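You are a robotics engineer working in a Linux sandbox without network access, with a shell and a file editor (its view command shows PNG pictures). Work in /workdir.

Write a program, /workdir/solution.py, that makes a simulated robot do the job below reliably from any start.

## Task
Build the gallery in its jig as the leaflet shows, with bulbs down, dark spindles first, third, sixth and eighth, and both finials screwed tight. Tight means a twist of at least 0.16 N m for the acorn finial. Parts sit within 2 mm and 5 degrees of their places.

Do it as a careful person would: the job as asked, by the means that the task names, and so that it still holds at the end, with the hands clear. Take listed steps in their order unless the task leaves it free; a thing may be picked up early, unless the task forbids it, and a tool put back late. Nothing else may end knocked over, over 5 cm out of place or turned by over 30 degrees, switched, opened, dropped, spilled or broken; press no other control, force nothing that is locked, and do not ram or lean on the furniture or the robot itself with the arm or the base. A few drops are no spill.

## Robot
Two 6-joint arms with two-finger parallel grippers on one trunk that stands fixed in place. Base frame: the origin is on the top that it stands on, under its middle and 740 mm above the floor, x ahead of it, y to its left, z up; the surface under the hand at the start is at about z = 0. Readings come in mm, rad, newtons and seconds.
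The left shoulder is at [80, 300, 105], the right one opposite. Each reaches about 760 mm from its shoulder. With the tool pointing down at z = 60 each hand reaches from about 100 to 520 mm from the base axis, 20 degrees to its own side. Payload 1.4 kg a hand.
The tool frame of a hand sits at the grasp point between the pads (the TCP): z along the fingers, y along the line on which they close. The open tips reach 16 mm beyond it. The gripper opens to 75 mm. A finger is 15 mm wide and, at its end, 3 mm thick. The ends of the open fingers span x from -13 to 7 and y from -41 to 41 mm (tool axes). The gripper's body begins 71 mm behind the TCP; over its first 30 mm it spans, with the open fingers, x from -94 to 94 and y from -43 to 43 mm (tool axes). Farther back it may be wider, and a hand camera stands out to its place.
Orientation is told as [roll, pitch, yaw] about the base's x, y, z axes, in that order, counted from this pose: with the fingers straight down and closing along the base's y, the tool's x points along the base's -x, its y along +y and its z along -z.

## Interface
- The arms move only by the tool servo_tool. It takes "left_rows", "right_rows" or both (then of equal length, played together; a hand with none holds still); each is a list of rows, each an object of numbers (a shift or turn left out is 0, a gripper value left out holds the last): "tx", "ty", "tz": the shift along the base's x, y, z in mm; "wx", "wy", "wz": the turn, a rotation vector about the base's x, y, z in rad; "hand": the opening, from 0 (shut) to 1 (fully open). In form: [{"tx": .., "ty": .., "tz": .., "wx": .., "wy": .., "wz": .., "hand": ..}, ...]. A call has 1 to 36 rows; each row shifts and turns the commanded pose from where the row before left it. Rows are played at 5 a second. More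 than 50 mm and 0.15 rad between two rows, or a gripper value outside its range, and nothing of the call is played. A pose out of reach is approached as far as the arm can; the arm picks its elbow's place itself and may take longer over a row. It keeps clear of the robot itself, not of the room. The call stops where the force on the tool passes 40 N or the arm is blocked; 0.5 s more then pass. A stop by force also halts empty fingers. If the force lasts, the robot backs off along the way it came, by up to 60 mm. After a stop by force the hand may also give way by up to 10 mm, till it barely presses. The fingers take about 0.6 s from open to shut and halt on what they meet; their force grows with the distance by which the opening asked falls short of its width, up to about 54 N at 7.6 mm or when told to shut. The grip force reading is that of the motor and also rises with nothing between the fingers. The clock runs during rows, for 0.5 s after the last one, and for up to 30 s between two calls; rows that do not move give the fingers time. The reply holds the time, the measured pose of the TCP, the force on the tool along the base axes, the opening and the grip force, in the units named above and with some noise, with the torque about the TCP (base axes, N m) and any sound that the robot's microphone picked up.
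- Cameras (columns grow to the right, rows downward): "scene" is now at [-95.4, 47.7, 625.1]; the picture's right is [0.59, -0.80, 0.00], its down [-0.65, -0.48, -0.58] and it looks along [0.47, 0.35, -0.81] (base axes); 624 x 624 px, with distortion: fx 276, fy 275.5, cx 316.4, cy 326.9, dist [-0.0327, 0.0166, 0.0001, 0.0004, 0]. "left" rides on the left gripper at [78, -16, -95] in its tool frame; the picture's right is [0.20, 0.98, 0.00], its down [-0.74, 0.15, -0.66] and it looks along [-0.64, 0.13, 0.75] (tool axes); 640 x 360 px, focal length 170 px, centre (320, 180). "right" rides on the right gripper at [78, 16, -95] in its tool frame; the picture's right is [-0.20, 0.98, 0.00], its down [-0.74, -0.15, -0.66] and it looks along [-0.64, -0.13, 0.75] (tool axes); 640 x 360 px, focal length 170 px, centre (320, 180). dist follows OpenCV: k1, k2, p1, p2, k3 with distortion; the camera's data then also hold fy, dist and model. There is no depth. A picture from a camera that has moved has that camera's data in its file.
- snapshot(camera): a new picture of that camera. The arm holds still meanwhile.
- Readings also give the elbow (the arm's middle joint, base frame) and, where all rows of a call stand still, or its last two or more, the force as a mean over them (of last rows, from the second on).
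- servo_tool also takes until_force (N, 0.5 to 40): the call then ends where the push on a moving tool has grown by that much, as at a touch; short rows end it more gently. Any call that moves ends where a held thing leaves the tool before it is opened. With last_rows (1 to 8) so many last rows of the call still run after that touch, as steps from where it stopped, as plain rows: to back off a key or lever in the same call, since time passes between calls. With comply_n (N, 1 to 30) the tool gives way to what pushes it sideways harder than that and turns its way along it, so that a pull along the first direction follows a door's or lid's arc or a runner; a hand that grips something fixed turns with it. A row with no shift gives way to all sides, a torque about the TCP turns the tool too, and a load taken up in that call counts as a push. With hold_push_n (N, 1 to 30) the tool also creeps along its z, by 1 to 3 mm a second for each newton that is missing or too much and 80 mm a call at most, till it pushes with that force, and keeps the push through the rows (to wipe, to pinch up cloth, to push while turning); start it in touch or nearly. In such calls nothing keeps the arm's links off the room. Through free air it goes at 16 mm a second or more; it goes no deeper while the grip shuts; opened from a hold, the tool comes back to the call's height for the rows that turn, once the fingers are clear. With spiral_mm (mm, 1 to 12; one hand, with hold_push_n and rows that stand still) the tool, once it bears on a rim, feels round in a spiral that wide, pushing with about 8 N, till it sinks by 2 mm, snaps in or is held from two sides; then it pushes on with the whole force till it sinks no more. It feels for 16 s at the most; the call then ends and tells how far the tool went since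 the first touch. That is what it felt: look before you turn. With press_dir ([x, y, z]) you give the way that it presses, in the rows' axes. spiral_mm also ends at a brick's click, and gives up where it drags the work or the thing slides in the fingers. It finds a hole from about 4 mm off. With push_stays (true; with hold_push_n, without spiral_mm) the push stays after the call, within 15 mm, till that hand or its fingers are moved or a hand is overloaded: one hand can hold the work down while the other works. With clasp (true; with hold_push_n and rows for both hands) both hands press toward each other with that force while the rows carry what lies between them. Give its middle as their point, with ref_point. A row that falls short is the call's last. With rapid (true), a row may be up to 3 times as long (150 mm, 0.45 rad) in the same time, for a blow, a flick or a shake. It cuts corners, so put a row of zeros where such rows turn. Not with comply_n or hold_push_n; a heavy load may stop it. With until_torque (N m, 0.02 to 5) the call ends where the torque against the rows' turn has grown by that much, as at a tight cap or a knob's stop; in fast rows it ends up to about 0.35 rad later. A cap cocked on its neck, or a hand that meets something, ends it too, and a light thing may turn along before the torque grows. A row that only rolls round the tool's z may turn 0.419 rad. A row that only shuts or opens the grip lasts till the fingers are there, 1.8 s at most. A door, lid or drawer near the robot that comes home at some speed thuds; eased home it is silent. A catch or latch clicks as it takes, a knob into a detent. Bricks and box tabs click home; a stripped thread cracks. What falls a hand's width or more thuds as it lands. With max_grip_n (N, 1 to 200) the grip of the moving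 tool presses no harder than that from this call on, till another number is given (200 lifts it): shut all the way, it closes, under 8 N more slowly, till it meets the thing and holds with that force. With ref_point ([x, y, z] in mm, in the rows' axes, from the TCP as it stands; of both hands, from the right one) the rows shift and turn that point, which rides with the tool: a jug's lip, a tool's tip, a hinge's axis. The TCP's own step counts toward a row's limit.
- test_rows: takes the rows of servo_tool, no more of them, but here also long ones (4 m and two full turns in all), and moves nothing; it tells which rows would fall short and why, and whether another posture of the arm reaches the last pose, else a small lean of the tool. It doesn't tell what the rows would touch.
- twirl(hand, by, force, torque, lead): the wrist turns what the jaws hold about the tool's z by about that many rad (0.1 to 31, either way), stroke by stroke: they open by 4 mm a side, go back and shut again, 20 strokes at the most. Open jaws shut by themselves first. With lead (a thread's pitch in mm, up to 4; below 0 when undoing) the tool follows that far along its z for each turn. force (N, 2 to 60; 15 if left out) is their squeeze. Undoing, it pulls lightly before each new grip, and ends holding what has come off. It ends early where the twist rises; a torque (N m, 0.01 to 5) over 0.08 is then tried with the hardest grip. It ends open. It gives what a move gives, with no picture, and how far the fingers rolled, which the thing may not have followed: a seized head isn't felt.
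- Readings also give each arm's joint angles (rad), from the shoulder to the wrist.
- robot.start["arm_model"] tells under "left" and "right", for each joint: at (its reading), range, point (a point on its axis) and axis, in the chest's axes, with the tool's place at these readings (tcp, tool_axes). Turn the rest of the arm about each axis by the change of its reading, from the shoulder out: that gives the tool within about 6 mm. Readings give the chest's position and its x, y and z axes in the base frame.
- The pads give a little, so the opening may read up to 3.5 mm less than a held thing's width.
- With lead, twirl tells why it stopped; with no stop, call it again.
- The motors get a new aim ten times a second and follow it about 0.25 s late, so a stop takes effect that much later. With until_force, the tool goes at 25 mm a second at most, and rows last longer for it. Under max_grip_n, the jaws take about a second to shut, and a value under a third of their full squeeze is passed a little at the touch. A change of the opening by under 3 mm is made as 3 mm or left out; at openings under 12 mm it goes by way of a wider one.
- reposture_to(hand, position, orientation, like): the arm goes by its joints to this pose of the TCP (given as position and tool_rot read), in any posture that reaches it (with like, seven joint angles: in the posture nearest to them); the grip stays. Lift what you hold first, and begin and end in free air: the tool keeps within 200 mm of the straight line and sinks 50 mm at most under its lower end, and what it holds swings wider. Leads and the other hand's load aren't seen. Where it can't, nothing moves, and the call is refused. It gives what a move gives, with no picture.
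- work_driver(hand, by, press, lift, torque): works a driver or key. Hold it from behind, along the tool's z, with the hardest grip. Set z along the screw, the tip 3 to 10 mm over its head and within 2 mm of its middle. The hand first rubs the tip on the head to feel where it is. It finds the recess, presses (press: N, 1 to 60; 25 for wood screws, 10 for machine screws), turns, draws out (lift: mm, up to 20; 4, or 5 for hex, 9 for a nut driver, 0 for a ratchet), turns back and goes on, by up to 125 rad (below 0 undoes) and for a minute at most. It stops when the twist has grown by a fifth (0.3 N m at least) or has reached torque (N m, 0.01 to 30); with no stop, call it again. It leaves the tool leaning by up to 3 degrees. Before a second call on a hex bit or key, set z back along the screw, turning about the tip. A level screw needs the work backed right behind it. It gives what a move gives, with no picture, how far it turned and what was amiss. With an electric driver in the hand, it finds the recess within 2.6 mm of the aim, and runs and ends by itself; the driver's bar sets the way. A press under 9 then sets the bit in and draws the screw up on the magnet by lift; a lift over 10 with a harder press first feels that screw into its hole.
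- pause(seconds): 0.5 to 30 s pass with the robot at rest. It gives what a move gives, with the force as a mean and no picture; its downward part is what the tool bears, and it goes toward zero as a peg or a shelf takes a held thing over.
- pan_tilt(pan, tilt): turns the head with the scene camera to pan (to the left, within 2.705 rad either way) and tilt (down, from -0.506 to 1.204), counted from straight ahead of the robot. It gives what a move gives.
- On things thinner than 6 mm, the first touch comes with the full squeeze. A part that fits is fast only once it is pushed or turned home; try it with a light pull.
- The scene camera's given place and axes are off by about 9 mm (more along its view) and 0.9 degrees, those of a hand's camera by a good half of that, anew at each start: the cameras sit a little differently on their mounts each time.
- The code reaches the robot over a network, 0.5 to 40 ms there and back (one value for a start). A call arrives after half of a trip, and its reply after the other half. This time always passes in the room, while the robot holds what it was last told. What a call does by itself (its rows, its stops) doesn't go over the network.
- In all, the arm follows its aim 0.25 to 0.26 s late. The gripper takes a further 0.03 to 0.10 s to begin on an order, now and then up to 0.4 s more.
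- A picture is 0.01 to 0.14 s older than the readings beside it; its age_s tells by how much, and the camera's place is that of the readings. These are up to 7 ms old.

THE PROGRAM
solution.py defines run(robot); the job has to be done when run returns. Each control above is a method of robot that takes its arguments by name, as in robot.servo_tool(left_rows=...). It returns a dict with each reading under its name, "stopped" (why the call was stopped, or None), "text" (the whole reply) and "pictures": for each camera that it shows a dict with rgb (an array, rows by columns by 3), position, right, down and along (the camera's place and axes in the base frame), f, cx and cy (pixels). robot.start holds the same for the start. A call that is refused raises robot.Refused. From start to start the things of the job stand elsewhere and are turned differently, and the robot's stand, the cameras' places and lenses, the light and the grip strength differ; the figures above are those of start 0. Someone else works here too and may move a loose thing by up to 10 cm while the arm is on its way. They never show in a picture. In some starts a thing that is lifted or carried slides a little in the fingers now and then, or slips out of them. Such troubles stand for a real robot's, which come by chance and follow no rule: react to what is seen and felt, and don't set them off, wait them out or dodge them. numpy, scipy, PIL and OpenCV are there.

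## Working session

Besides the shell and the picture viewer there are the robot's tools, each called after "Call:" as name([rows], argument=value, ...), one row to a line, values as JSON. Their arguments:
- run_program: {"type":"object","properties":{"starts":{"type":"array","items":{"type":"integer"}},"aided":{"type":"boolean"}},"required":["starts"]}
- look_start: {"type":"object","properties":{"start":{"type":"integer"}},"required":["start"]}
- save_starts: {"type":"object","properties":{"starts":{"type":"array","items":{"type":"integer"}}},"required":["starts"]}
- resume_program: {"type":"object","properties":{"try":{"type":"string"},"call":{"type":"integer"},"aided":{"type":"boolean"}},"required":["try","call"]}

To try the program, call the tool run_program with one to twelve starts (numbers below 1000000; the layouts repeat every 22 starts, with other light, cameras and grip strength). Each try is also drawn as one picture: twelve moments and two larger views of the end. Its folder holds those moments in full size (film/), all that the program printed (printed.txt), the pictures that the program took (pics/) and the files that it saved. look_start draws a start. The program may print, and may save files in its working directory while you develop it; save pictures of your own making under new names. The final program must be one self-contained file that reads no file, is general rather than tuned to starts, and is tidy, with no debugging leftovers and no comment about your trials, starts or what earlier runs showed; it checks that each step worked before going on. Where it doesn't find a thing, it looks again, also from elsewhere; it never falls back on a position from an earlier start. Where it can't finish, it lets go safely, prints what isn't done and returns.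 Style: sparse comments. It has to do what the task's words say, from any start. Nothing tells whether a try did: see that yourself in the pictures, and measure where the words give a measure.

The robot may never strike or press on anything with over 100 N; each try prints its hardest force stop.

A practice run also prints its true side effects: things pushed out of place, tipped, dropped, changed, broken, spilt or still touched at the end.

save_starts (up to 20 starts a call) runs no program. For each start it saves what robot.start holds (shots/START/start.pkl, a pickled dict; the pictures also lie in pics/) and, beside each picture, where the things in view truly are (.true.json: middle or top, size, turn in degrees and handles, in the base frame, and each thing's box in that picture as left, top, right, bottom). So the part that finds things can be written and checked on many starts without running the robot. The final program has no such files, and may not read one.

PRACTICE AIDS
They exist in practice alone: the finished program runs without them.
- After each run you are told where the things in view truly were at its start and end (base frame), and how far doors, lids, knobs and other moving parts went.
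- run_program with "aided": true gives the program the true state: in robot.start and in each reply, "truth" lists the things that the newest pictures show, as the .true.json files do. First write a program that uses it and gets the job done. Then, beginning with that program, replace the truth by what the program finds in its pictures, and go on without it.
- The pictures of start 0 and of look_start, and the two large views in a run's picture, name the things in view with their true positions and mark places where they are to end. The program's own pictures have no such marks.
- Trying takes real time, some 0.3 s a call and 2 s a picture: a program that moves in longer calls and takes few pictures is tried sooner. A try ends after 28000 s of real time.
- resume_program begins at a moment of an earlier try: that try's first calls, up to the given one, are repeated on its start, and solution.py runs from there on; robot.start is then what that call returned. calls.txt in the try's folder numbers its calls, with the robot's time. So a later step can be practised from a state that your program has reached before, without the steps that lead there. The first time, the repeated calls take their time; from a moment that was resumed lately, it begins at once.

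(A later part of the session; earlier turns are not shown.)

```bash
cd /workdir && cat src/j_builder.py src/z_run.py
```

```text
# ---------------------------------------------------------------- the job

DARK_PLACES = (0, 2, 5, 7)
THREAD, PITCH, TIGHT = 6.4, 1.0, 0.28
NOTCH, SKIM = 0.15, 2.5


class Step:
    """A seat and the parts that may go there. part is the one that sits there."""

    def __init__(self, name, parts, seat):
        self.name, self.parts, self.seat, self.part = name, parts, seat, None


class Builder(Hands):
    """Builds the gallery in the leaflet's order."""

    def __init__(self, robot):
        super().__init__(robot)
        self.jig, self.foot, self.top = (self.new(kind) for kind in ('jig', 'foot rail', 'top rail'))
        self.posts, self.finials = ([self.new(kind) for _ in RODS] for kind in ('post', 'finial'))
        self.dark, self.pale, foot, rim = [], [], self.foot, FOOT_HIGH + POST_HIGH
        self.stages = [
            [Step('foot rail', [foot], Seat(self.jig, flat(0, 0, JIG_TOP), 9, RODS))],
            [Step(f'spindle {k + 1}', self.dark if k in DARK_PLACES else self.pale, Seat(foot, flat(x, 0, FOOT_HIGH - TENON), TENON))
             for k, x in enumerate(HOLES)],
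            [Step(f'end post {k + 1}', self.posts, Seat(foot, flat(x, 0, FOOT_HIGH), ROD_HIGH - FOOT_HIGH)) for k, x in enumerate(RODS)],
            [Step('top rail', [self.top], Seat(foot, flat(0, 0, rim), ROD_HIGH - rim, RODS))],
            [Step(f'finial {k + 1}', self.finials, Seat(self.top, flat(x, 0, TOP_HIGH), ROD_HIGH - rim - TOP_HIGH))
             for k, x in enumerate(RODS)]]
        self.steps = sum(self.stages, [])

    def survey(self):
        world, (left, right) = self.world, self.arms
        for arm in self.arms:
            arm.follow([raised(arm.q, arm.side, 40)])
        right.follow([joints(stance(right.side, *PARK['right']), right.side)])
        views, left.ready, stand = self.sweep(left), True, self.new('stand')
        self.find_from_above([self.jig, stand])
        sights = [world.review(view, self.known() + [None]) for view in views]
        for thing in (self.jig, stand):
            if rating(seen[thing] for seen in sights if thing in seen) < SEEN and not self.find(left, thing, views):
                self.locate(thing)
        spindles = [self.new('spindle') for _ in RACK_HOLES]
        for spindle, seat in zip(spindles, rack(stand)):
            world.put(spindle, seat.T, doubt(0.7, 0.3, 0.02, 1e-4), on=stand)
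            spindle.sunk = seat.entry
        for view in views:
            world.review(view, spindles)
        sorted_out = self.sort_by_shade(spindles, views)
        self.find(left, self.new('leaflet'), views)
        if not self.find(left, self.foot, views):
            self.locate(self.foot)
        board = self.new('board')
        for thing in (self.top, board, *self.finials, *self.posts):
            thing.last_seen = (self.foot if board.T is None else board).middle
            if not self.find(self.active, thing, views, around(thing.last_seen, 300)) and thing is not board:
                self.locate(thing)
        if not sorted_out and not self.sort_by_shade(spindles, self.peek(self.active, stand.middle, (-0.8, 0, 0.8), 170)):
            raise Trouble('dark and pale spindles cannot be told apart')

    def sort_by_shade(self, spindles, views):
        """Returns whether the views tell the dark spindles from the pale ones."""
        light = np.array([tone(views, carry(spindle.T, Z * 55))[0] for spindle in spindles])
        order, count = np.argsort(light), len(DARK_PLACES)
        self.dark[:], self.pale[:] = [spindles[k] for k in order[:count]], [spindles[k] for k in order[count:]]
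        return light.min() > 0 and light[order[count]] > 1.2 * light[order[count - 1]]

    def stroke_for(self, finial, seat):
        """Arm, grip, and the first and last azimuth of the longest clockwise stroke that can be made on a finial."""
        best = (0,)
        for arm, grip in product(self.arms, GRIPS['finial'][:len(STEEP)]):
            room, first, before = self.room(arm, finial), None, None
            for angle in np.arange(3 * np.pi, -np.pi, -NOTCH):
                H = seat.T @ flat(0, 0, SKIM, angle) @ grip.T
                q, up = arm.aim(H), arm.aim(shifted(H, Z * 10))
                if (min(leeway(q), leeway(up)) < 0.07 or q[2] < 0.7 or room.hand_clearance(H, arm.side, grip.width + WIDE) < 1
                        or arm_room(room, q, arm.side) < 1):
                    first = None
                    continue
                first, before = angle if first is None or np.abs(q - before).max() > 0.5 else first, q
                merit = (first - angle - 0.3) / (1 + grip.cost + (arm is not self.active))
                if merit > best[0]:
                    best = merit, arm, grip, first, angle
        if len(best) == 1:
            raise Trouble('the finial is out of reach for screwing')
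        return best[1:]

    def screw(self, finial, seat):
        """Turns a finial down stroke by stroke, until the twist has grown by TIGHT over that of the free thread."""
        arm, grip, first, last = self.stroke_for(finial, seat)
        self.use(arm)

        def at(angle, lift=0.0, back=0.0):
            H = seat.T @ flat(0, 0, SKIM + lift, angle) @ grip.T @ pose(Z * -back / np.cos(grip.tilt))
            return arm.eased(H, H[:3, 3])

        def swing_to(start, end, lift):
            angles = np.linspace(start, end, int(abs(end - start) / 0.142) + 2)[1:]
            if not arm.play([chain(arm.aim(at(angle, lift)), arm.side)[0] for angle in angles]):
                raise Trouble('the arm was stopped while screwing')
            return end

        rise, ajar = rise_over(finial, at(first)), grip.width + WIDE - 2
        self.travel(arm, at(first, back=rise), ajar)
        self.confirm(arm, finial)
        arm.go(at(first, 3), step=8)
        self.look(arm)
        angle, height, free, excess, tight = first, np.clip(seat.misfit(finial)[1], 0, THREAD), [], [0.0], False
        try:
            while height > -3 * PITCH and not tight:
                arm.settle(at(first))
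                arm.grip(0)
                if not grip.feels(arm.width):
                    raise Trouble('the fingers have missed the finial')
                twists, lift, excess = [], -0.5, [min(excess[-1], TIGHT / 2)]
                while angle > last + 0.03 and not tight:
                    step = min(1.4 if height > 2 else np.interp(excess[-1], (0.06, 0.08, 0.25), (0.28, 0.12, 0.07)), angle - last)
                    angle, drop = swing_to(angle, angle - step, lift), step / 2 / np.pi * PITCH
                    finial.T = shifted(finial.T, -Z * np.clip(seat.misfit(finial)[1], 0, drop))
                    height, lift = height - drop, np.clip(lift + 0.08 * (arm.force[2] - 2), -1.5, 2)
                    twist = arm.torque[2] + np.cross(arm.tool[:3, 3] - seat.T[:3, 3], arm.force)[2] / 1000
                    usual = [m for a, m in free if abs(a - angle) < 0.3] or [m for _, m in free] or [0.1]
                    twists.append((angle, twist))
                    excess.append(twist - np.median(usual))
                    tight = np.mean(excess[-2:]) > TIGHT
                free += twists if height > 1 or excess[-1] < 0.07 else []
                if not tight:
                    arm.grip(ajar)
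                    angle = swing_to(angle, first, 3)
                    if not self.glance(arm, self.jig):
                        raise Trouble('the gallery has shifted')
        finally:
            arm.grip(ajar)
            arm.go(at(angle, back=rise), step=10)
            self.world.loosen(self.jig, doubt(1, 0, 0, 0.005))
            self.world.loosen(finial, doubt(0.2, 1 if tight else 4, 0.005, 0))
        self.look(arm)
        return tight and (height < 1.5 or self.verify(arm, finial) and seat.holds(finial))

    def fasten(self, finial, seat):
        perch = Seat(seat.on, seat.local @ pose(Z * THREAD), seat.entry - THREAD)
        for _ in range(5):
            self.world.loosen(seat.on, doubt(0.7, 0.2, 0.002, 0.004))
            if finial.on is not seat.on:
                self.install(finial, perch)
            try:
                if self.screw(finial, seat):
                    return
            except Trouble as trouble:
                print(f'Trying again: {trouble}.')
        raise Trouble('a finial does not get tight')

    def complete(self, stage):
        """Takes the steps of a stage that are still open, from the jig's far end to its near end."""
        along = self.jig.T[:3, 0] * np.sign(self.jig.T[:3, 0] @ (self.jig.middle - base_of(1)))
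        for step in sorted(stage, key=lambda step: -step.seat.T[:3, 3] @ along):
            if step.part is None:
                spare = [part for part in step.parts if all(part is not other.part for other in stage)]
                part = min(spare, key=lambda t: np.inf if t.T is None else norm(t.middle - base_of(self.active.side)))
                (self.fasten if part.kind == 'finial' else self.install)(part, step.seat)
                step.part = part

    def inspect(self):
        """Looks the gallery over, and opens again the steps whose part is not in its seat on the foot rail."""
        arm, sighted = self.active, set()
        for x, aside in ((-70, -0.7), (0, 0), (70, 0.7)):
            self.peek(arm, carry(self.foot.T, (x, 0, 50)), [aside], 150)
            sighted |= {thing for thing in self.known() if thing.match > SEEN}
        for step in self.steps[1:]:
            part = step.part
            if part and not (part in sighted and step.seat.holds(part) or self.verify(arm, part) and step.seat.holds(part)):
                step.part = None

    def build(self):
        """What the top rail will close in is inspected before that goes on."""
        for stages in (self.stages[:3], self.stages):
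            for stage in stages:
                self.complete(stage)
            self.inspect()

    def withdraw(self):
        """Puts down what is still held, and takes the hand away."""
        arm = self.active
        for _ in range(2):
            if arm.held is not None:
                with suppress(Trouble):
                    self.set_down(arm)
        with suppress(Trouble):
            if arm.held is not None:
                arm.go(shifted(arm.tool, -Z * arm.tool[2, 3]), step=10, until_force=6)
                arm.held = None
                arm.grip(arm.width + AJAR)
        with suppress(Trouble):
            if not self.try_travel(arm, stance(arm.side, *PARK[arm.name])):
                arm.follow([raised(joints(arm.sent, arm.side), arm.side, 60)])


def run(robot):
    builder = Builder(robot)
    try:
        builder.survey()
        builder.build()
    except Trouble as trouble:
        print(f'Giving up: {trouble}.')
    finally:
        builder.withdraw()
    undone = [step.name for step in builder.steps if step.part is None]
    print(f'Not done: {", ".join(undone)}.' if undone else 'The gallery is built.')
```

```bash
cd /workdir && cat src/h_scout.py src/d_world.py
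```

```text
# ---------------------------------------------------------------- looking about

# Bearing from straight ahead to the arm's own side, radius, height, tilt, roll, sway and opening.
SURVEY = {'left': [(0, 280, 210, 0.35, 0, 0, 75), (-0.9, 300, 210, 0.35, -0.7, 0, 30), (-0.7, 300, 210, 0.35, 1.2, -0.3, 75),
                   (-0.1, 320, 210, 0.4, -1.3, 0.3, 50), (0.2, 230, 290, 0.8, -0.3, 0, 75), (0.6, 300, 210, 0.35, -1.2, 0, 50),
                   (0.7, 380, 200, 0.42, 0.4, 0, 30), (0.9, 200, 200, 0.3, 0, 0, 75), (1.3, 380, 200, 0.42, 0.2, 0, 75),
                   (1.7, 330, 210, 0.35, -1.1, 0.3, 50)],
          'right': [(0, 280, 210, 0.35, 0, 0, 75), (-0.9, 300, 210, 0.35, -0.7, 0, 30), (-0.7, 300, 210, 0.35, 1.2, -0.3, 75),
                    (-0.4, 230, 290, 0.8, -0.3, 0, 75), (-0.1, 320, 210, 0.4, -1.3, 0.3, 50)]}
PARK = {'left': (1.0, 220, 220, 0.45, 0, 0), 'right': (0, 240, 450, 1.3, 0, 0)}
GONE, OLD_VIEWS = 0.45, 13


def stance(side, bearing, radius, z, tilt, roll, sway):
    R = turn(Z * bearing * side)
    return pose(base_of(side) + R @ X * radius + Z * z, R @ turn(Y * -tilt) @ turn(X * sway * side) @ turn(Z * roll * side) @ DOWN)


def outlooks(arm, room, spot, aside, distance):
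    """Free poses of a hand that points at a spot, the best first."""
    for more, share, tilt in product((0, 50, 100), (1, 0.6, 0.3, 0), np.arange(0.25, 1.05, 0.1)):
        R = turn(Z * (heading(spot - base_of(arm.side)) + aside * share)) @ turn(Y * -tilt) @ DOWN
        H = pose(spot - R[:, 2] * (more + max(distance, (110 - spot[2]) / np.cos(tilt))), R)
        if leeway(arm.aim(H)) > 0.06 and room.hand_clearance(H, arm.side, FULL_OPEN) > 20:
            yield H


def rating(sights):
    """The mean match over some sights."""
    match, share = np.array([*sights, (0, 0.05)]).T
    return match @ share / share.sum()


class Scout:
    """Moves the arms through free air and keeps track of where things are."""

    def __init__(self, robot):
        self.robot, self.world = robot, World()
        self.arms = [Arm(robot, self.world, name) for name in ('left', 'right')]
        self.active = self.arms[0]

    def new(self, kind):
        return self.world.enlist(Thing(kind))

    def known(self, *but):
        return [t for t in self.world.things if t.arm is None and t not in but]

    def room(self, arm, *but, more=()):
        return Room([*self.known(*but), *more], [other for other in self.arms if other not in (arm, self.active)])

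    def park(self, arm):
        self.travel(arm, stance(arm.side, *PARK[arm.name]))

    def use(self, arm):
        """Parks the other arm. An arm's first pictures tell how it truly stands."""
        if arm is not self.active:
            self.park(self.active)
            self.active = arm
        if not arm.ready:
            sights = [sight for view in self.sweep(arm) for sight in self.world.review(view, self.known() + [None]).values()]
            arm.ready = rating(sights) > SEEN

    def try_travel(self, arm, T, width=None):
        """Returns whether there was a free way to T."""
        goal, width = arm.aim(T), width if arm.held is None else None
        load = [] if arm.held is None else [carry(arm.held.T, arm.held.shape.cloud[::2])]
        legs = leeway(goal) > 0 and route(arm, self.room(arm), goal, {round(width or arm.width), round(arm.width)}, load)
        for k, leg in enumerate(legs or []):
            if leg and not arm.follow(leg, 1 if 0 < k < len(legs) - 1 else 0.7, width=width if k == 1 else None):
                raise Trouble('the arm was stopped on its way')
        if legs:
            arm.relax()
        return bool(legs)

    def travel(self, arm, T, width=None):
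        if not self.try_travel(arm, T, width):
            raise Trouble('there is no free way for the arm')

    def study(self, view):
        seen = self.world.absorb(view, self.world.things)
        for thing in self.world.things:
            thing.match, thing.share = seen.get(thing, (0, 0))
        return view

    def look(self, arm):
        return self.study(arm.snapshot())

    def shown(self, base):
        """Whether the last picture shows a thing, and what sits on it, where they are believed to be."""
        return rating((t.match, t.share) for t in self.known() if t.base is base) > GONE

    def glance(self, arm, base):
        """The same for a new picture, without learning from it: the same view over again tells nothing new."""
        memory = self.world.remember()
        self.look(arm)
        there = self.shown(base)
        self.world.recall(memory)
        return there

    def sweep(self, arm):
        """Pictures of the whole table from high above it."""
        return [arm.snapshot() for *way, width in SURVEY[arm.name] if self.try_travel(arm, stance(arm.side, *way), width)]

    def peek(self, arm, spot, asides, distance=110):
        """Pictures of a spot from close by, each from as far to that side as the arm can go."""
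        views = []
        for aside in asides:
            with suppress(Trouble):
                if any(self.try_travel(arm, H, FULL_OPEN) for H in outlooks(arm, self.room(arm), spot, aside, distance)):
                    views.append(self.look(arm))
        return views

    def pick_out(self, thing, views, wanted, ends=np.maximum):
        """Gives a thing the pose that fits the views best. Returns its match and share in each view."""
        world, thing.T = self.world, None
        for view in views:
            world.review(view, [])
            mask_known(view, self.known())
        before, tried, best = world.remember(), [], (0, world.remember(), {})
        for merit, T, cov in search(thing.kind, views, self.known(), wanted, world.rng, ends):
            middle = carry(T, thing.shape.middle)
            if len(tried) < 4 and all(norm(middle - other) > 10 or abs(T[:3, 2] @ axis) < 0.9 for other, axis in tried):
                tried.append((middle, T[:3, 2]))
                world.put(thing, T, cov)
                sights = {view: sight for view in views for sight in world.review(view, [thing]).values()}
                score = rating(sights.values()) + 2 * merit
                if score > best[0] and abs(thing.middle[2] - middle[2]) < 6:
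                    best = score, world.remember(), sights
                world.recall(before)
        world.recall(best[1])
        return best[2]

    def find(self, arm, thing, views, wanted=on_table):
        """Seeks a thing in the views, and makes sure of it from close by. The newest pictures join the views."""
        refused, small = [], thing.kind in SMALL

        def left_over(points):
            return np.all([on_table(points), wanted(points), *(~near(points) for near in refused)], axis=0)

        for _ in range(4 if views else 0):
            sights = self.pick_out(thing, views, left_over)
            if thing.T is None or not small and rating(sights.values()) > 0.7:
                break
            spot, thing.T = thing.middle, None
            close = self.peek(arm, spot, (-0.8, 0, 0.8), 110 if small else 190)
            views[OLD_VIEWS:] = close
            # A finial is nearly a ball: what lies beyond one of its ends must not decide which way it points.
            ends = np.minimum if thing.kind == 'finial' else np.maximum
            sights = self.pick_out(thing, views, around(spot, 35 if small else 70), ends)
            close = [view for view in close if view in sights]
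            bonus = max(roundness(thing.shape, thing.T[None], close)[0], 0) - 0.12 if small and close else 0
            if rating(sorted(sights[view] for view in close)[-2:]) + bonus > SEEN:
                break
            thing.T = None
            refused.append(around(spot, 25))
        return thing.T is not None

    def find_from_above(self, things):
        """Finds large things with the head's camera."""
        view = View(self.robot.snapshot(camera='scene')['pictures']['scene'])
        for thing in things:
            for _, T, _ in search(thing.kind, [view], self.known(), on_table, self.world.rng)[:1]:
                self.world.put(thing, T, doubt(18, 0.2, 0.001, 0.025))

    def locate(self, thing):
        """Finds a thing anew: near where it was last seen, else farther about, else all over the table and with either arm."""
        arm, spot = self.active, thing.last_seen
        if spot is not None:
            spot = np.r_[spot[:2], 20]
            views = self.peek(arm, spot, (-1, -0.3, 0.3, 1), 190)
            if self.find(arm, thing, views, around(spot, 170)):
                return
            ring = spot + 190 * spokes(8)
            views = views[:4] + [view for point in ring[on_table(ring)] for view in self.peek(arm, point, [0], 150)]
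            if self.find(arm, thing, views, around(spot, 330)):
                return
        for arm in (arm, *(other for other in self.arms if other is not arm and arm.held is None), arm):
            self.use(arm)
            if self.find(arm, thing, self.sweep(arm)):
                return
        raise Trouble(f'the {thing.kind} is not to be found')

    def trace(self, base):
        """Finds a jig or a stand anew, with all that sits on it."""
        world, old = self.world, base.T
        base.cargo = [(t, inv(old) @ t.T) for t in self.known(base) if t.base is base]
        base.lose()
        for rider, _ in base.cargo:
            rider.T = None
        try:
            self.locate(base)
        finally:
            if base.T is None:
                base.T = old
            if base.T[:3, 0] @ old[:3, 0] < 0:
                base.T = base.T @ flat(0, 0, 0, np.pi)
            for rider, local in base.cargo:
                world.put(rider, base.T @ local, doubt(0.7, 0.3, 0.01, 0.005), on=rider.on)
            base.cargo = ()


# ---------------------------------------------------------------- what is known of arms and things

SEEN = 0.6


def doubt(xy, z, tilt, yaw):
    return np.diag(np.array([xy, xy, z, tilt, tilt, yaw]) ** 2)


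class Thing:
    """A part. T is its pose in the base frame, or in the tool frame of the arm that holds it."""
    cargo = ()  # while it is sought: what sits on it, and where

    def __init__(self, kind):
        self.kind, self.shape, self.T = kind, SHAPES[kind], None
        self.arm = self.index = self.on = self.last_seen = None
        self.match = self.share = self.sunk = 0

    def correct(self, d):
        if self.T is not None:
            self.T = nudged(self.T, d)

    @property
    def place(self):
        return self.T if self.arm is None else self.arm.tool @ self.T

    @property
    def middle(self):
        return carry(self.place, self.shape.middle)

    @property
    def pile(self):
        """This thing and those under it."""
        return [self] + ([] if self.on is None else self.on.pile)

    @property
    def base(self):
        return self.pile[-1]

    def lose(self):
        self.last_seen, self.T, self.arm, self.on, self.sunk = self.middle, None, None, None, 0


class Body:
    """How an arm truly stands for its readings: base, zeros, sag, play, slack, camera mount and drift."""
    BASE, ZERO, SAG, PLAY, SLACK, MOUNT, DRIFT = (slice(k, k + 6) for k in range(0, 42, 6))
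    SLACK_SIZE = 0.002

    def __init__(self, side):
        self.side, self.mount, self.q, self.sense = side, pose(), np.zeros(6), np.zeros(6)
        self.index, self.errors = None, np.zeros(42)
        self.errors[self.SAG] = [0, 0.0007, 0.0014, 0.003, 0.015, 0.01]

    def prior(self):
        free = float(self.side < 0)
        return np.diag(np.r_[8 * free + 0.01, 8 * free + 0.01, 4, 0.012, 0.02, 1e-5, 0.03 * free + 1e-5, [0.025] * 5,
                             1e-5, 0.0005, 0.0008, 0.003, 0.012, 0.015, 0.002, [0.0007] * 5, [self.SLACK_SIZE] * 6,
                             3.5, 3.5, 3.5, 0.007, 0.007, 0.007, [0] * 6] ** 2)

    def correct(self, d):
        self.errors = self.errors + d

    def stand(self):
        """The true pose of the frame in which the arm is read."""
        origin = base_of(self.side)
        return nudged(pose(origin), self.errors[self.BASE] + self.errors[self.DRIFT]) @ pose(-origin)

    def offsets(self, load):
        e = self.errors
        return e[self.ZERO] + e[self.SAG] * load + e[self.PLAY] * self.sense + e[self.SLACK]

    def true(self, q):
        """The tool's true pose at these readings, and its twist by the errors."""
        load = gravity(*chain(q + self.errors[self.ZERO], self.side))
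        T, points, axes = chain(q + self.offsets(load), self.side)
        J = np.vstack([np.cross(axes, T[:3, 3] - points).T, axes.T])
        by_base = lever(T[:3, 3] - base_of(self.side))
        return self.stand() @ T, np.hstack([by_base, J, J * load, J * self.sense, J, np.zeros((6, 6)), by_base])

    @property
    def tool(self):
        return self.true(self.q)[0]

    def camera(self):
        T, J = self.true(self.q)
        C = T @ nudged(self.mount, self.errors[self.MOUNT])
        J = lever(C[:3, 3] - T[:3, 3]) @ J
        J[:, self.MOUNT] = both(T[:3, :3])
        return C, J

    def aim(self, T):
        """The readings at which the tool truly stands at T."""
        q = joints(inv(self.stand()) @ T, self.side)
        return q - self.offsets(gravity(*chain(q, self.side)))


class World:
    """A Kalman filter over the arms' errors and the things' poses, fed with the edges in the hands' pictures."""

    def __init__(self):
        self.cov, self.owners = np.zeros((0, 0)), []
        self.rng = np.random.default_rng(0)

    @property
    def things(self):
        """The things whose place is known."""
        return [owner for owner in self.owners if isinstance(owner, Thing) and owner.T is not None]

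    def enlist(self, owner, cov=np.zeros((6, 6))):
        n = len(self.cov)
        owner.index = slice(n, n + len(cov))
        self.cov = np.pad(self.cov, (0, len(cov)))
        self.cov[owner.index, owner.index] = cov
        self.owners.append(owner)
        return owner

    def remember(self):
        return self.cov.copy(), [dict(vars(owner)) for owner in self.owners]

    def recall(self, memory):
        self.cov = memory[0].copy()
        for owner, state in zip(self.owners, memory[1]):
            vars(owner).update(state)

    def put(self, thing, T, cov, arm=None, on=None):
        """Gives a thing a new pose, uncertain by cov and by as much as the thing that it sits on."""
        thing.T, thing.arm, thing.on, i = T, arm, on, thing.index
        J = np.zeros((6, len(self.cov)))
        if on is not None:
            J[:, on.index] = lever(T[:3, 3] - on.T[:3, 3])
        rows = J @ self.cov
        self.cov[i], self.cov[:, i] = rows, rows.T
        self.cov[i, i] = rows @ J.T + cov

    def loosen(self, thing, cov):
        """Allows for a thing having moved, with all that sits on it."""
        J = np.zeros((len(self.cov), 6))
        for other in self.things:
            if thing in other.pile:
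                J[other.index] = lever(other.T[:3, 3] - thing.T[:3, 3])
        self.cov += J @ cov @ J.T

    def fade(self, arm, keep):
        """An arm's slack is drawn anew as it moves, and so is the drift that a wrist bent far aside may have."""
        passing, bent = np.r_[Body.SLACK, Body.DRIFT], max(abs(arm.q[4] - np.pi / 2) - 0.65, 0)
        keep, size = np.repeat([keep, 1 - (1 - keep) ** 2], 6), np.repeat([Body.SLACK_SIZE, 9 * bent, 0], [6, 3, 3])
        arm.errors, i = arm.errors.copy(), arm.index.start + passing
        arm.errors[passing] *= keep
        self.cov[i] *= keep[:, None]
        self.cov[:, i] *= keep
        self.cov[i, i] += (1 - keep ** 2) * size ** 2

    def correct(self, d):
        for owner in self.owners:
            owner.correct(d[owner.index])

    def sighting(self, view, thing):
        """A thing's edges (for None the fingers'), their flow, and its twist before the camera by the errors."""
        arm = view.arm
        view.T, by_camera = arm.camera()
        tool, by_tool = arm.true(arm.q)
        J = np.zeros((6, len(self.cov)))
        if thing is None:
            T, edges = tool, Edges.of_fingers(view, tool, arm.width)
            J[:, arm.index] = by_tool
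        else:
            T = thing.place
            others = [(t.shape, t.place) for t in self.things if t is not thing]
            edges = Edges.of(view, thing.shape, T, others + [(t.shape, T @ local) for t, local in thing.cargo])
            J[:, thing.index] = np.eye(6) if thing.arm is None else both(tool[:3, :3])
            if thing.arm is not None:
                J[:, arm.index] = lever(T[:3, 3] - tool[:3, 3]) @ by_tool
        J[:, arm.index] -= lever(T[:3, 3] - view.eye) @ by_camera
        return edges, view.flow(edges.points, T[:3, 3]), J

    def solve(self, cov, facts, done):
        """The correction still due after the one done, and the new covariance."""
        info = sum(J.T @ H @ J for J, H, g in facts)
        cov = np.linalg.solve(np.eye(len(cov)) + cov @ info, cov)
        cov = (cov + cov.T) / 2
        return cov @ (sum(J.T @ g for J, H, g in facts) + info @ done) - done, cov

    def polish(self, view, targets, cov, done, reaches):
        """Iterated update from the nearest edges. Returns the correction, the covariance and each target's match."""
        after, matches = cov, {}
        for most in reaches:
            seen = []
            for target in targets:
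                edges, flow, J = self.sighting(view, target)
                if len(edges) >= 10:
                    rows = (edges.normal[..., None] * flow).sum(1)
                    reach = np.clip(1.3 + 2 * np.sqrt(dot(rows @ (J @ after @ J.T), rows)), 1.5, most)
                    seen.append((target, edges, J, rows, *view.seek(edges, reach), reach))
            if not seen:
                break
            step = np.zeros(len(cov))
            for k in range(4):
                facts = [(J, *evidence(edges, rows, offset, strength, offset - rows @ (J @ step), reach * (0.5 + 0.5 ** k)))
                         for _, edges, J, rows, offset, strength, reach in seen]
                step, after = self.solve(cov, facts, done)
            self.correct(step)
            done = done + step
            matches = {target: agreement(edges, strength, offset - rows @ (J @ step))
                       for target, edges, J, rows, offset, strength, _ in seen}
        return done, after, matches

    def absorb(self, view, targets):
        """Takes in what a picture shows of the targets. Returns for each one in view its match and the share in view."""
        arm = view.arm
        blur = np.sqrt(np.diag(self.cov)[arm.index][Body.MOUNT][:3].max())
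        view.T = arm.camera()[0]
        view.cover([carry(arm.tool, hull) for hull in arm.hulls()], 2 + int(blur * 1.5))
        sizes = {t: len(self.sighting(view, t)[0]) for t in targets}
        done, cov, matches, good = np.zeros(len(self.cov)), self.cov, {}, []
        for target in sorted((t for t in targets if sizes[t] >= 10), key=lambda t: (t is not None, -sizes[t])):
            edges, flow, J = self.sighting(view, target)
            if len(edges) < 10:
                continue
            C, start = J @ cov @ J.T, np.zeros(len(cov))
            if ((flow @ C) * flow).sum((1, 2)).mean() > 1.5 ** 2:
                start = cov @ J.T @ np.linalg.solve(C + 1e-12 * np.eye(6), view.hunt(edges, flow, C, self.rng))
                self.correct(start)
            step, after, match = self.polish(view, [target], cov, start, (3, 2))
            matches[target] = match.get(target, 0)
            if matches[target] > (0.72 if start.any() else SEEN):
                good.append(target)
                done, cov = done + step, after
            else:
                self.correct(-step)
        done, self.cov, final = self.polish(view, good, self.cov, done, (1.6, 1.6))
        matches.update(final)
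        view.T = arm.camera()[0]
        return {t: (match, sizes[t] / t.shape.count) for t, match in matches.items() if t is not None}

    def review(self, view, targets):
        """Absorbs an earlier picture."""
        arm = view.arm
        now = arm.q, arm.sense, arm.width
        arm.q, arm.sense, arm.width = view.state
        self.fade(arm, 0)
        seen = self.absorb(view, targets)
        arm.q, arm.sense, arm.width = now
        self.fade(arm, 0)
        return seen
```

```bash
cd /workdir && head -c 1500 runs/040_start315/calls.txt; echo; wc -l runs/040_start315/calls.txt; ls runs/040_start315/pics | head -20; cat dev/exp_base.py dev/full.py 2>/dev/null | head -150; ls dev
```

```text
1 1.2 s servo_tool
2 2.3 s servo_tool
3 5.0 s servo_tool
4 6.6 s servo_tool
5 6.6 s snapshot
6 10.0 s servo_tool
7 10.0 s snapshot
8 14.3 s servo_tool
9 14.3 s snapshot
10 18.5 s servo_tool
11 18.5 s snapshot
12 21.8 s servo_tool
13 21.8 s snapshot
14 23.9 s servo_tool
15 24.0 s snapshot
16 27.5 s servo_tool
17 27.6 s snapshot
18 29.5 s servo_tool
19 29.6 s snapshot
20 31.5 s servo_tool
21 31.5 s snapshot
22 34.1 s servo_tool
23 34.1 s snapshot
24 34.1 s snapshot
25 59.3 s servo_tool
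26 59.3 s snapshot
27 61.8 s servo_tool
28 61.8 s snapshot
29 63.6 s servo_tool
30 63.7 s snapshot
31 82.0 s servo_tool
32 82.0 s snapshot
33 84.5 s servo_tool
34 84.5 s snapshot
35 87.0 s servo_tool
36 87.0 s snapshot
37 108.7 s servo_tool
38 108.7 s snapshot
39 111.0 s servo_tool
40 111.1 s snapshot
41 113.5 s servo_tool
42 113.6 s snapshot
43 133.5 s servo_tool
44 133.6 s snapshot
45 135.9 s servo_tool
46 135.9 s snapshot
47 138.4 s servo_tool
48 138.5 s snapshot
49 149.3 s servo_tool
50 149.3 s snapshot
51 151.0 s servo_tool
52 152.1 s servo_tool
53 152.1 s snapshot
54 153.5 s servo_tool
55 153.5 s snapshot
56 154.5 s servo_tool
57 156.2 s servo_tool
58 157.3 s servo_tool
59 158.7 s servo_tool
60 162.0 s servo_tool
61 164.5 s servo_tool
62 164.6 s snapshot
63 165.7 s servo_tool
64 165.7 s snapshot
65 166.6 s servo_tool
66 167.3 s servo_tool
67 168.4 s servo_tool
68 169.5 s servo_tool
69 170.2 s servo_tool
70 171.4 s servo_tool
71 172.5 s servo_tool
72 173.6 s servo_tool
73 173.6 s snapshot
74
769 runs/040_start315/calls.txt
000_left.json
000_left.png
000_right.json
000_right.png
000_scene.json
000_scene.png
006_left.json
006_left.png
008_left.json
008_left.png
011_left.json
011_left.png
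013_left.json
013_left.png
016_left.json
016_left.png
018_left.json
018_left.png
021_left.json
021_left.png
LOG=open("log.txt","w",buffering=1); _print=print
def print(*a,file=None,**k): _print(*a,file=LOG,**k)
class Spy:
    def __init__(s,robot): s._r=robot; s.start=robot.start; s.Refused=robot.Refused; s.n=0; s.truth=robot.start.get('truth'); s.t=0
    def __getattr__(s,name):
        if name.startswith('_'): raise AttributeError(name)
        f=getattr(s._r,name)
        def call(**k):
            r=f(**k); s.n+=1; s.t=r.get('time',s.t)
            if 'truth' in r: s.truth=r['truth']
            if r.get('stopped'): print('  [%d] stopped:'%s.n,r['stopped'])
            for l in r['text'].split('\n'):
                if l and not l.startswith(('left_','right_','time','chest','head pan','left joints allow','right joints allow','stopped','picture','left picture','right picture')) and name!='snapshot': print('  [%d]'%s.n,l[:300])
            return r
        return call
class Pk(pickle.Pickler):
    def persistent_id(s,o):
        if isinstance(o,Spy): return ('spy',)
        if isinstance(o,View): return ('none',)
        if isinstance(o,Shape):
            for k,v in SHAPES.items():
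                if v is o: return ('shape',k)
        if isinstance(o,type) and globals().get(o.__name__) is o and o.__module__==Spy.__module__: return ('cls',o.__name__)
class Up(pickle.Unpickler):
    def persistent_load(s,p): return s.spy if p[0]=='spy' else None if p[0]=='none' else SHAPES[p[1]] if p[0]=='shape' else globals()[p[1]]
def save(job,name):
    with open(name.replace(' ','_')+'.pkl','wb') as f: Pk(f).dump((job.robot.n,job))
    print('CHECKPOINT',name,'call',job.robot.n,'t %.0f'%job.robot.t)
checkpoint=save
def restore(robot,path):
    u=Up(open(path,'rb')); u.spy=Spy(robot); u.spy.n,job=u.load()
    for a in job.arms:
        if robot is not None and a.name+'_position' in robot.start: a.read(robot.start)
    return job
DUMP=[True]; NL=[0,None]; _study=Scout.study; MR=np.array([1,1,1,1e3,1e3,1e3])
def dev_study(s,v):
    if NL[1] is not v and DUMP[0]:
        with open('st%03d.pk'%(NL[0]+1),'wb') as f: Pk(f).dump((s.robot.n,(s,cv2.imencode('.png',v.rgb)[1],v.f,v.centre,v.T,v.arm,v.state)))
    a=v.arm; C0=a.camera()[0]; h0=a.held and a.held.T; _study(s,v); again=NL[1] is v; NL[0]+=not again; NL[1]=v
    print('  %s %d [%d] t%.0f'%('also' if again else 'look',NL[0],s.robot.n,s.robot.t),(gap(C0,v.T)*MR).round(1),' '.join('%s%s%.0f'%('*'*(t is a.held),t.kind[:2],t.match*100) for t in s.world.things if t.share>.05),'' if a.held is None else (gap(h0,a.held.T)*MR).round(1))
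    if not again: cv2.imwrite('ov%03d.jpg'%NL[0],overlay(v,s.world)[...,::-1])
    return v
Scout.study=dev_study
_pick=Scout.pick_out
def dev_pick(s,t,views,wanted,*a):
    t0=time.process_time(); r=_pick(s,t,views,wanted,*a)
    print('PICK',t.kind,'none' if t.T is None else '%s axis %s lean %.0f rating %.2f'%(t.middle.round(),t.T[:3,2 if t.kind in SMALL else 0],np.degrees(lean(t.T)),rating(r.values())),' '.join('%.0f'%(100*m) for m,_ in r.values()),'%.1fs'%(time.process_time()-t0)); return r
Scout.pick_out=dev_pick
_plan=Hands.plan
def dev_plan(s,t,seat,v):
    t0=time.process_time(); a,g,S,to=r=_plan(s,t,seat,v); H=t.T@S@g.T
    print('PLAN',t.kind,t.middle.round(),'lean %.0f'%np.degrees(lean(t.T)),a.name,'tilt %.0f cost %.1f'%(np.degrees(g.tilt),g.cost),'z',H[:3,2],'yz %.2f'%H[2,1],'direct' if to is seat else 'STOP %s %s'%(to.T[:3,3].round(),to.T[:3,2]),'%.1fs'%(time.process_time()-t0)); return r
Hands.plan=dev_plan
_go=Arm.go
def dev_go(a,T,step=15,**k):
    r=_go(a,T,step,**k)
    if step==2.5: print('    press [%d] to z %.1f miss'%(a.robot.n,T[2,3]),(gap(T,a.tool)*MR).round(1),'F',a.force.round(),'w',a.width)
    return r
Arm.go=dev_go
_let=Hands.let_go
def dev_let(s,a,seat,S,left):
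    print('BIAS %.1f'%sys._getframe(1).f_locals['bias']) if sys._getframe(1).f_locals['bias'] else 0
    t=a.held; _let(s,a,seat,S,left); print('LETGO',t.kind,'left %.1f'%left,'lost' if t.T is None else np.round(seat.misfit(t),2),'match %.2f'%t.match)
Hands.let_go=dev_let
_sw=Builder.stroke_for
def dev_sw(s,f,seat):
    a,g,p,q=r=_sw(s,f,seat); print('STROKE',a.name,'tilt %.0f span %.2f'%(np.degrees(g.tilt),p-q)); return r
Builder.stroke_for=dev_sw
_play=Arm.play
def dev_play(a,poses,width=None,**k):
    r=_play(a,poses,width,**k); f=sys._getframe(2)
    if sys._getframe(1).f_code.co_name=='swing_to' and a.width<32:
        L=f.f_locals; tw=a.torque[2]+np.cross(a.tool[:3,3]-L['seat'].T[:3,3],a.force)[2]/1000
        print('   screw [%d] az %.2f twist %.3f prev excess %.3f z %.2f lift %.1f'%(a.robot.n,L['angle']-L['step'],tw,L['excess'][-1],L['height'],L['lift']),a.force,a.width,'tips %.1f'%(carry(inv(L['seat'].T)@a.tool,FINGER_TIP)[:,2].min()))
    return r
Arm.play=dev_play
LIMIT=[99]
class Enough(Exception): pass
def wrap_step(name):
    f=getattr(Builder,name)
    def g(s,t,seat):
        st=[x for x in s.steps if x.seat is seat]
        if st and sum(x.part is not None for x in s.steps)>=LIMIT[0]: raise Enough()
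        f(s,t,seat)
        if st: st[0].part=t; save(s,st[0].name)
    setattr(Builder,name,g)
wrap_step('install'); wrap_step('fasten')
_ins=Builder.inspect
def dev_ins(s):
    _ins(s); print('INSPECT',' | '.join('%s %s'%(x.name[0]+x.name[-1],'-' if x.part is None else '%.1f %.1f'%x.seat.misfit(x.part)[:2]) for x in s.steps))
Builder.inspect=dev_ins
_ver=Hands.verify
def dev_ver(s,a,t):
    r=_ver(s,a,t); print('VERIFY',t.kind,r,'%.2f'%t.match); return r
Hands.verify=dev_ver
def timed(f):
    def g(*a,**k):
        t=time.process_time(); r=f(*a,**k); t=time.process_time()-t
        if t>1.5: print('   slow',f.__name__,'%.1f'%t)
        return r
    return g
route=timed(route)
def get(job,kind): return [t for t in job.world.things if t.kind==kind]
def tell(job,word):
    for t in job.robot.truth or []:
        if word in t['name']: print('   truth',t['name'],t['centre'],t.get('yaw'),t.get('tilt'))
def say(a,tag): print('  ',tag,'tool',a.tool[:3,3],'lag',gap(a.sent,a.reading)[:3],'F',a.force,'M',a.torque,'w',a.width,a.reply[a.name+'_grasp_force'])
_try=Scout.try_travel
def dev_try(s,a,T,width=None):
    r=_try(s,a,T,width)
    if not r:
        print('   no way to',T[:3,3],T[:3,2],'q',a.aim(T))
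        with open('noway%d.pk'%s.robot.n,'wb') as f: Pk(f).dump((s.robot.n,(s,a,T,width)))
    return r
Scout.try_travel=dev_try
QLOG=open('q.txt','w',buffering=1)
_play3=_play
def _play(a,poses,width=None,**k):
    r=_play3(a,poses,width,**k)
    if r and 'left_joint angles' in a.reply: QLOG.write(' '.join('%.5f'%x for x in (a.robot.n,a.side,*joints(a.sent,a.side),*a.q,*a.force,*a.torque,*a.sense,*a.reply[a.name+'_joint angles']))+'\n')
    return r
RESUME=None
LIMIT[0]=99
UNDO=False
def undo_test(J):
    for st in J.stages[-1]:
        f,seat=st.part,st.seat
        if f is None: continue
        a,g,first,last=J.stroke_for(f,seat)
        def at(an,lift=0): H=seat.T@flat(0,0,1+lift,an)@g.T; return a.eased(H,H[:3,3])
        J.travel(a,at(last,rise_over(f,at(last))),39); J.look(a); a.go(at(last),step=8); J.look(a); a.go(at(last)); a.grip(0); out=[]
        for an in np.arange(last+.07,min(last+2.2,first),.07):
            a.go(at(an)); out.append(a.torque[2]+np.cross(a.tool[:3,3]-seat.T[:3,3],a.force)[2]/1000)
        print('UNDO',st.name,np.array(out)); a.grip(39); a.go(at(an,35))
def run(robot):
    import os; print("ENV",{k:v for k,v in os.environ.items() if "THREAD" in k},cv2.getNumThreads())
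    J=restore(robot,RESUME) if RESUME else Builder(Spy(robot))
    try:
        if not RESUME: J.survey(); save(J,'survey')
        J.build()
        if UNDO: undo_test(J)
    except Enough: pass
    except Trouble as e:
        import traceback; traceback.print_exc(file=LOG); _print('FAILED',e)
    J.withdraw()
    _print('done',sum(s.part is not None for s in J.steps),'t',J.robot.t)
ba0.py
base0.py
brief.py
build.py
col.py
cover.py
dbg1.py
det.py
det2.py
det3.py
det4.py
det5.py
det6.py
devlib.py
drops.py
ed.py
err0.py
err1.py
exp1.py
exp10.py
exp11.py
exp12.py
exp2.py
exp3.py
exp4.py
exp5.py
exp6.py
exp7.py
exp8.py
exp9.py
exp_base.py
exp_hunt.py
fing0.py
full.py
geo0.py
kin0.py
leaf.py
maps.py
mkset.py
mock.py
mont.py
off1.py
replay.py
sv.py
vis0.py
zoom.py
```

```bash
cd /workdir && cat dev/mont.py; grep -n snapshot runs/040_start315/calls.txt | awk '{printf "%s:%s ", $1, $2}' | fold -w 200; echo; ls runs/040_start315/pics/*.png | xargs -n1 basename | tr '\n' ' ' | fold -w 200; cat runs/040_start315/pics/006_left.json
```

```text
import sys
from PIL import Image, ImageDraw
def mont(files,out,cols=2,scale=1.0,rot=True,crop=None):
    ims=[]
    for f in files:
        im=Image.open(f).convert('RGB')
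        if crop: im=im.crop(crop)
        if rot and 'scene' not in f: im=im.rotate(180)
        im=im.resize((int(im.width*scale),int(im.height*scale)),Image.BICUBIC)
        ImageDraw.Draw(im).text((3,3),f.split('/')[-1],fill=(255,0,255))
        ims.append(im)
    w=max(i.width for i in ims);h=max(i.height for i in ims)
    W=Image.new('RGB',(w*cols,h*((len(ims)+cols-1)//cols)))
    for i,im in enumerate(ims): W.paste(im,((i%cols)*w,(i//cols)*h))
    W.save(out)
if __name__=='__main__':
    import argparse
    p=argparse.ArgumentParser(); p.add_argument('files',nargs='+'); p.add_argument('-o',default='/tmp/m.png'); p.add_argument('-c',type=int,default=2); p.add_argument('-s',type=float,default=1); p.add_argument('-n',action='store_true'); p.add_argument('--crop',default=None)
    a=p.parse_args(); mont(a.files,a.o,a.c,a.s,not a.n,tuple(map(int,a.crop.split(','))) if a.crop else None)
5:5:6.6 7:7:10.0 9:9:14.3 11:11:18.5 13:13:21.8 15:15:24.0 17:17:27.6 19:19:29.6 21:21:31.5 23:23:34.1 24:24:34.1 26:26:59.3 28:28:61.8 30:30:63.7 32:32:82.0 34:34:84.5 36:36:87.0 38:38:108.7 40:40:11
1.1 42:42:113.6 44:44:133.6 46:46:135.9 48:48:138.5 50:50:149.3 53:53:152.1 55:55:153.5 62:62:164.6 64:64:165.7 73:73:173.6 77:77:182.1 80:80:184.2 88:88:196.9 90:90:198.3 101:101:208.0 105:105:216.0 
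108:108:218.1 118:118:232.8 120:120:233.9 131:131:243.8 135:135:251.6 137:137:253.0 145:145:266.2 147:147:267.4 160:160:278.8 164:164:286.5 166:166:287.9 174:174:301.1 176:176:302.3 186:186:311.6 190:
190:318.8 192:192:320.2 200:200:330.5 202:202:331.9 213:213:341.5 217:217:346.9 219:219:348.3 227:227:358.0 229:229:359.2 238:238:367.8 242:242:372.9 245:245:374.9 252:252:384.1 254:254:385.5 264:264:
395.1 268:268:400.0 271:271:402.0 280:280:412.2 282:282:413.5 293:293:423.6 297:297:430.7 299:299:432.0 308:308:442.5 310:310:443.7 338:338:470.4 342:342:476.2 344:344:477.5 351:351:490.9 353:353:492.
4 364:364:503.7 369:369:508.6 374:374:513.5 379:379:518.5 386:386:525.6 393:393:532.9 398:398:538.2 405:405:545.4 412:412:552.9 422:422:564.0 428:428:570.4 436:436:579.3 443:443:586.3 447:447:590.6 45
0:450:596.1 452:452:598.9 454:454:602.9 457:457:607.9 460:460:610.8 463:463:614.0 465:465:615.6 467:467:622.6 469:469:624.9 471:471:627.3 473:473:641.9 477:477:646.6 480:480:650.2 482:482:666.0 484:48
4:668.0 487:487:673.8 490:490:676.8 492:492:678.7 494:494:680.6 497:497:692.5 499:499:694.8 501:501:697.3 503:503:715.8 505:505:719.2 507:507:723.4 509:509:727.6 511:511:730.6 513:513:732.8 515:515:73
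6.4 517:517:738.4 519:519:740.6 521:521:743.3 523:523:750.6 525:525:753.0 527:527:755.3 530:530:768.9 533:533:773.3 535:535:775.8 537:537:779.9 539:539:784.1 541:541:786.6 543:543:788.8 545:545:791.1 
547:547:797.2 549:549:799.1 551:551:801.0 553:553:802.7 555:555:804.6 558:558:808.5 561:561:813.0 563:563:815.1 565:565:825.4 567:567:827.9 569:569:830.1 572:572:844.1 575:575:849.2 577:577:851.8 579:
579:855.9 581:581:860.0 583:583:862.6 585:585:864.7 587:587:867.0 589:589:873.4 591:591:875.3 593:593:877.2 595:595:879.1 597:597:881.0 600:600:884.8 603:603:889.2 605:605:891.3 607:607:901.2 609:609:
903.6 611:611:906.1 614:614:920.5 617:617:924.9 619:619:927.4 621:621:931.4 623:623:935.6 625:625:938.1 627:627:940.2 629:629:942.5 631:631:948.4 633:633:950.3 635:635:952.2 637:637:954.1 639:639:955.
9 642:642:960.0 645:645:964.9 647:647:967.0 649:649:977.0 651:651:979.5 653:653:982.2 657:657:1001.5 659:659:1004.0 661:661:1006.2 663:663:1027.1 665:665:1029.6 667:667:1031.7 669:669:1048.1 672:672:1
051.9 675:675:1055.6 678:678:1067.0 682:682:1073.3 685:685:1077.4 689:689:1084.5 692:692:1088.6 696:696:1092.7 699:699:1095.8 702:702:1098.9 705:705:1108.3 708:708:1112.1 711:711:1116.0 716:716:1134.1
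 719:719:1137.9 722:722:1141.7 725:725:1158.0 729:729:1164.2 732:732:1168.0 736:736:1174.4 738:738:1177.6 740:740:1179.0 742:742:1181.3 744:744:1182.7 747:747:1190.6 750:750:1194.4 753:753:1198.2 757:
757:1215.7 761:761:1222.1 764:764:1226.1 768:768:1233.0 
000_left.png 000_right.png 000_scene.png 006_left.png 008_left.png 011_left.png 013_left.png 016_left.png 018_left.png 021_left.png 023_left.png 025_left.png 028_left.png 029_scene.png 032_left.png 03
4_left.png 036_left.png 039_left.png 041_left.png 043_left.png 046_left.png 048_left.png 050_left.png 053_left.png 055_left.png 057_left.png 060_left.png 063_left.png 065_left.png 073_left.png 076_lef
t.png 085_left.png 090_left.png 093_left.png 103_left.png 105_left.png 117_left.png 121_left.png 125_left.png 136_left.png 138_left.png 150_left.png 154_left.png 156_left.png 165_left.png 167_left.png
 181_left.png 186_left.png 188_left.png 197_left.png 199_left.png 209_left.png 214_left.png 216_left.png 224_left.png 226_left.png 238_left.png 242_left.png 244_left.png 253_left.png 255_left.png 264_
left.png 269_left.png 272_left.png 279_left.png 281_left.png 292_left.png 296_left.png 299_left.png 308_left.png 311_left.png 322_left.png 326_left.png 328_left.png 338_left.png 340_left.png 369_left.
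png 373_left.png 375_left.png 383_left.png 385_left.png 396_left.png 401_left.png 406_left.png 412_left.png 419_left.png 426_left.png 431_left.png 439_left.png 446_left.png 456_left.png 462_left.png 4
71_left.png 478_left.png 482_left.png 485_left.png 487_left.png 490_left.png 493_left.png 496_left.png 499_left.png 501_left.png 503_left.png 505_left.png 507_left.png 510_left.png 514_left.png 517_le
ft.png 519_left.png 521_left.png 524_left.png 528_left.png 530_left.png 532_left.png 535_left.png 537_left.png 539_left.png 542_left.png 544_left.png 546_left.png 548_left.png 550_left.png 552_left.pn
g 554_left.png 556_left.png 558_left.png 560_left.png 562_left.png 564_left.png 567_left.png 570_left.png 573_left.png 575_left.png 577_left.png 579_left.png 581_left.png 583_left.png 585_left.png 588
_left.png 590_left.png 592_left.png 594_left.png 596_left.png 599_left.png 602_left.png 604_left.png 606_left.png 608_left.png 610_left.png 614_left.png 617_left.png 619_left.png 621_left.png 623_left
.png 625_left.png 627_left.png 629_left.png 631_left.png 633_left.png 635_left.png 637_left.png 639_left.png 642_left.png 646_left.png 648_left.png 650_left.png 652_left.png 654_left.png 657_left.png 
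660_left.png 662_left.png 664_left.png 666_left.png 669_left.png 671_left.png 673_left.png 675_left.png 677_left.png 679_left.png 681_left.png 683_left.png 686_left.png 689_left.png 691_left.png 693_l
eft.png 695_left.png 697_left.png 702_left.png 704_left.png 706_left.png 708_left.png 710_left.png 712_left.png 715_left.png 718_left.png 721_left.png 724_left.png 728_left.png 731_left.png 735_left.p
ng 738_left.png 742_left.png 745_left.png 748_left.png 752_left.png 755_left.png 758_left.png 763_left.png 766_left.png 769_left.png 772_left.png 777_left.png 780_left.png 784_left.png 786_left.png 78
8_left.png 790_left.png 792_left.png 795_left.png 798_left.png 801_left.png 805_left.png 809_left.png 813_left.png 817_left.png {"position": [233.7, 282.7, 274.2], "right": [-0.1913, 0.9788, -0.0728], "down": [0.4654, 0.1557, 0.8713], "along": [0.8642, 0.1329, -0.4853], "f": 170.2, "cx": 320.0, "cy": 180.0, "age_s": 0.048}
```

```bash
cd /workdir && P=runs/040_start315/pics; python dev/mont.py $(for n in 338 340 369 373 375 383 385 396 401 406 412 419; do echo $P/${n}_left.png; done) -c 3 -s 0.9 -o /tmp/m1.png; python dev/mont.py $(for n in 426 431 439 446 456 462 471 478 482 485 487 490; do echo $P/${n}_left.png; done) -c 3 -s 0.9 -o /tmp/m2.png
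```

```text
(no output)
```

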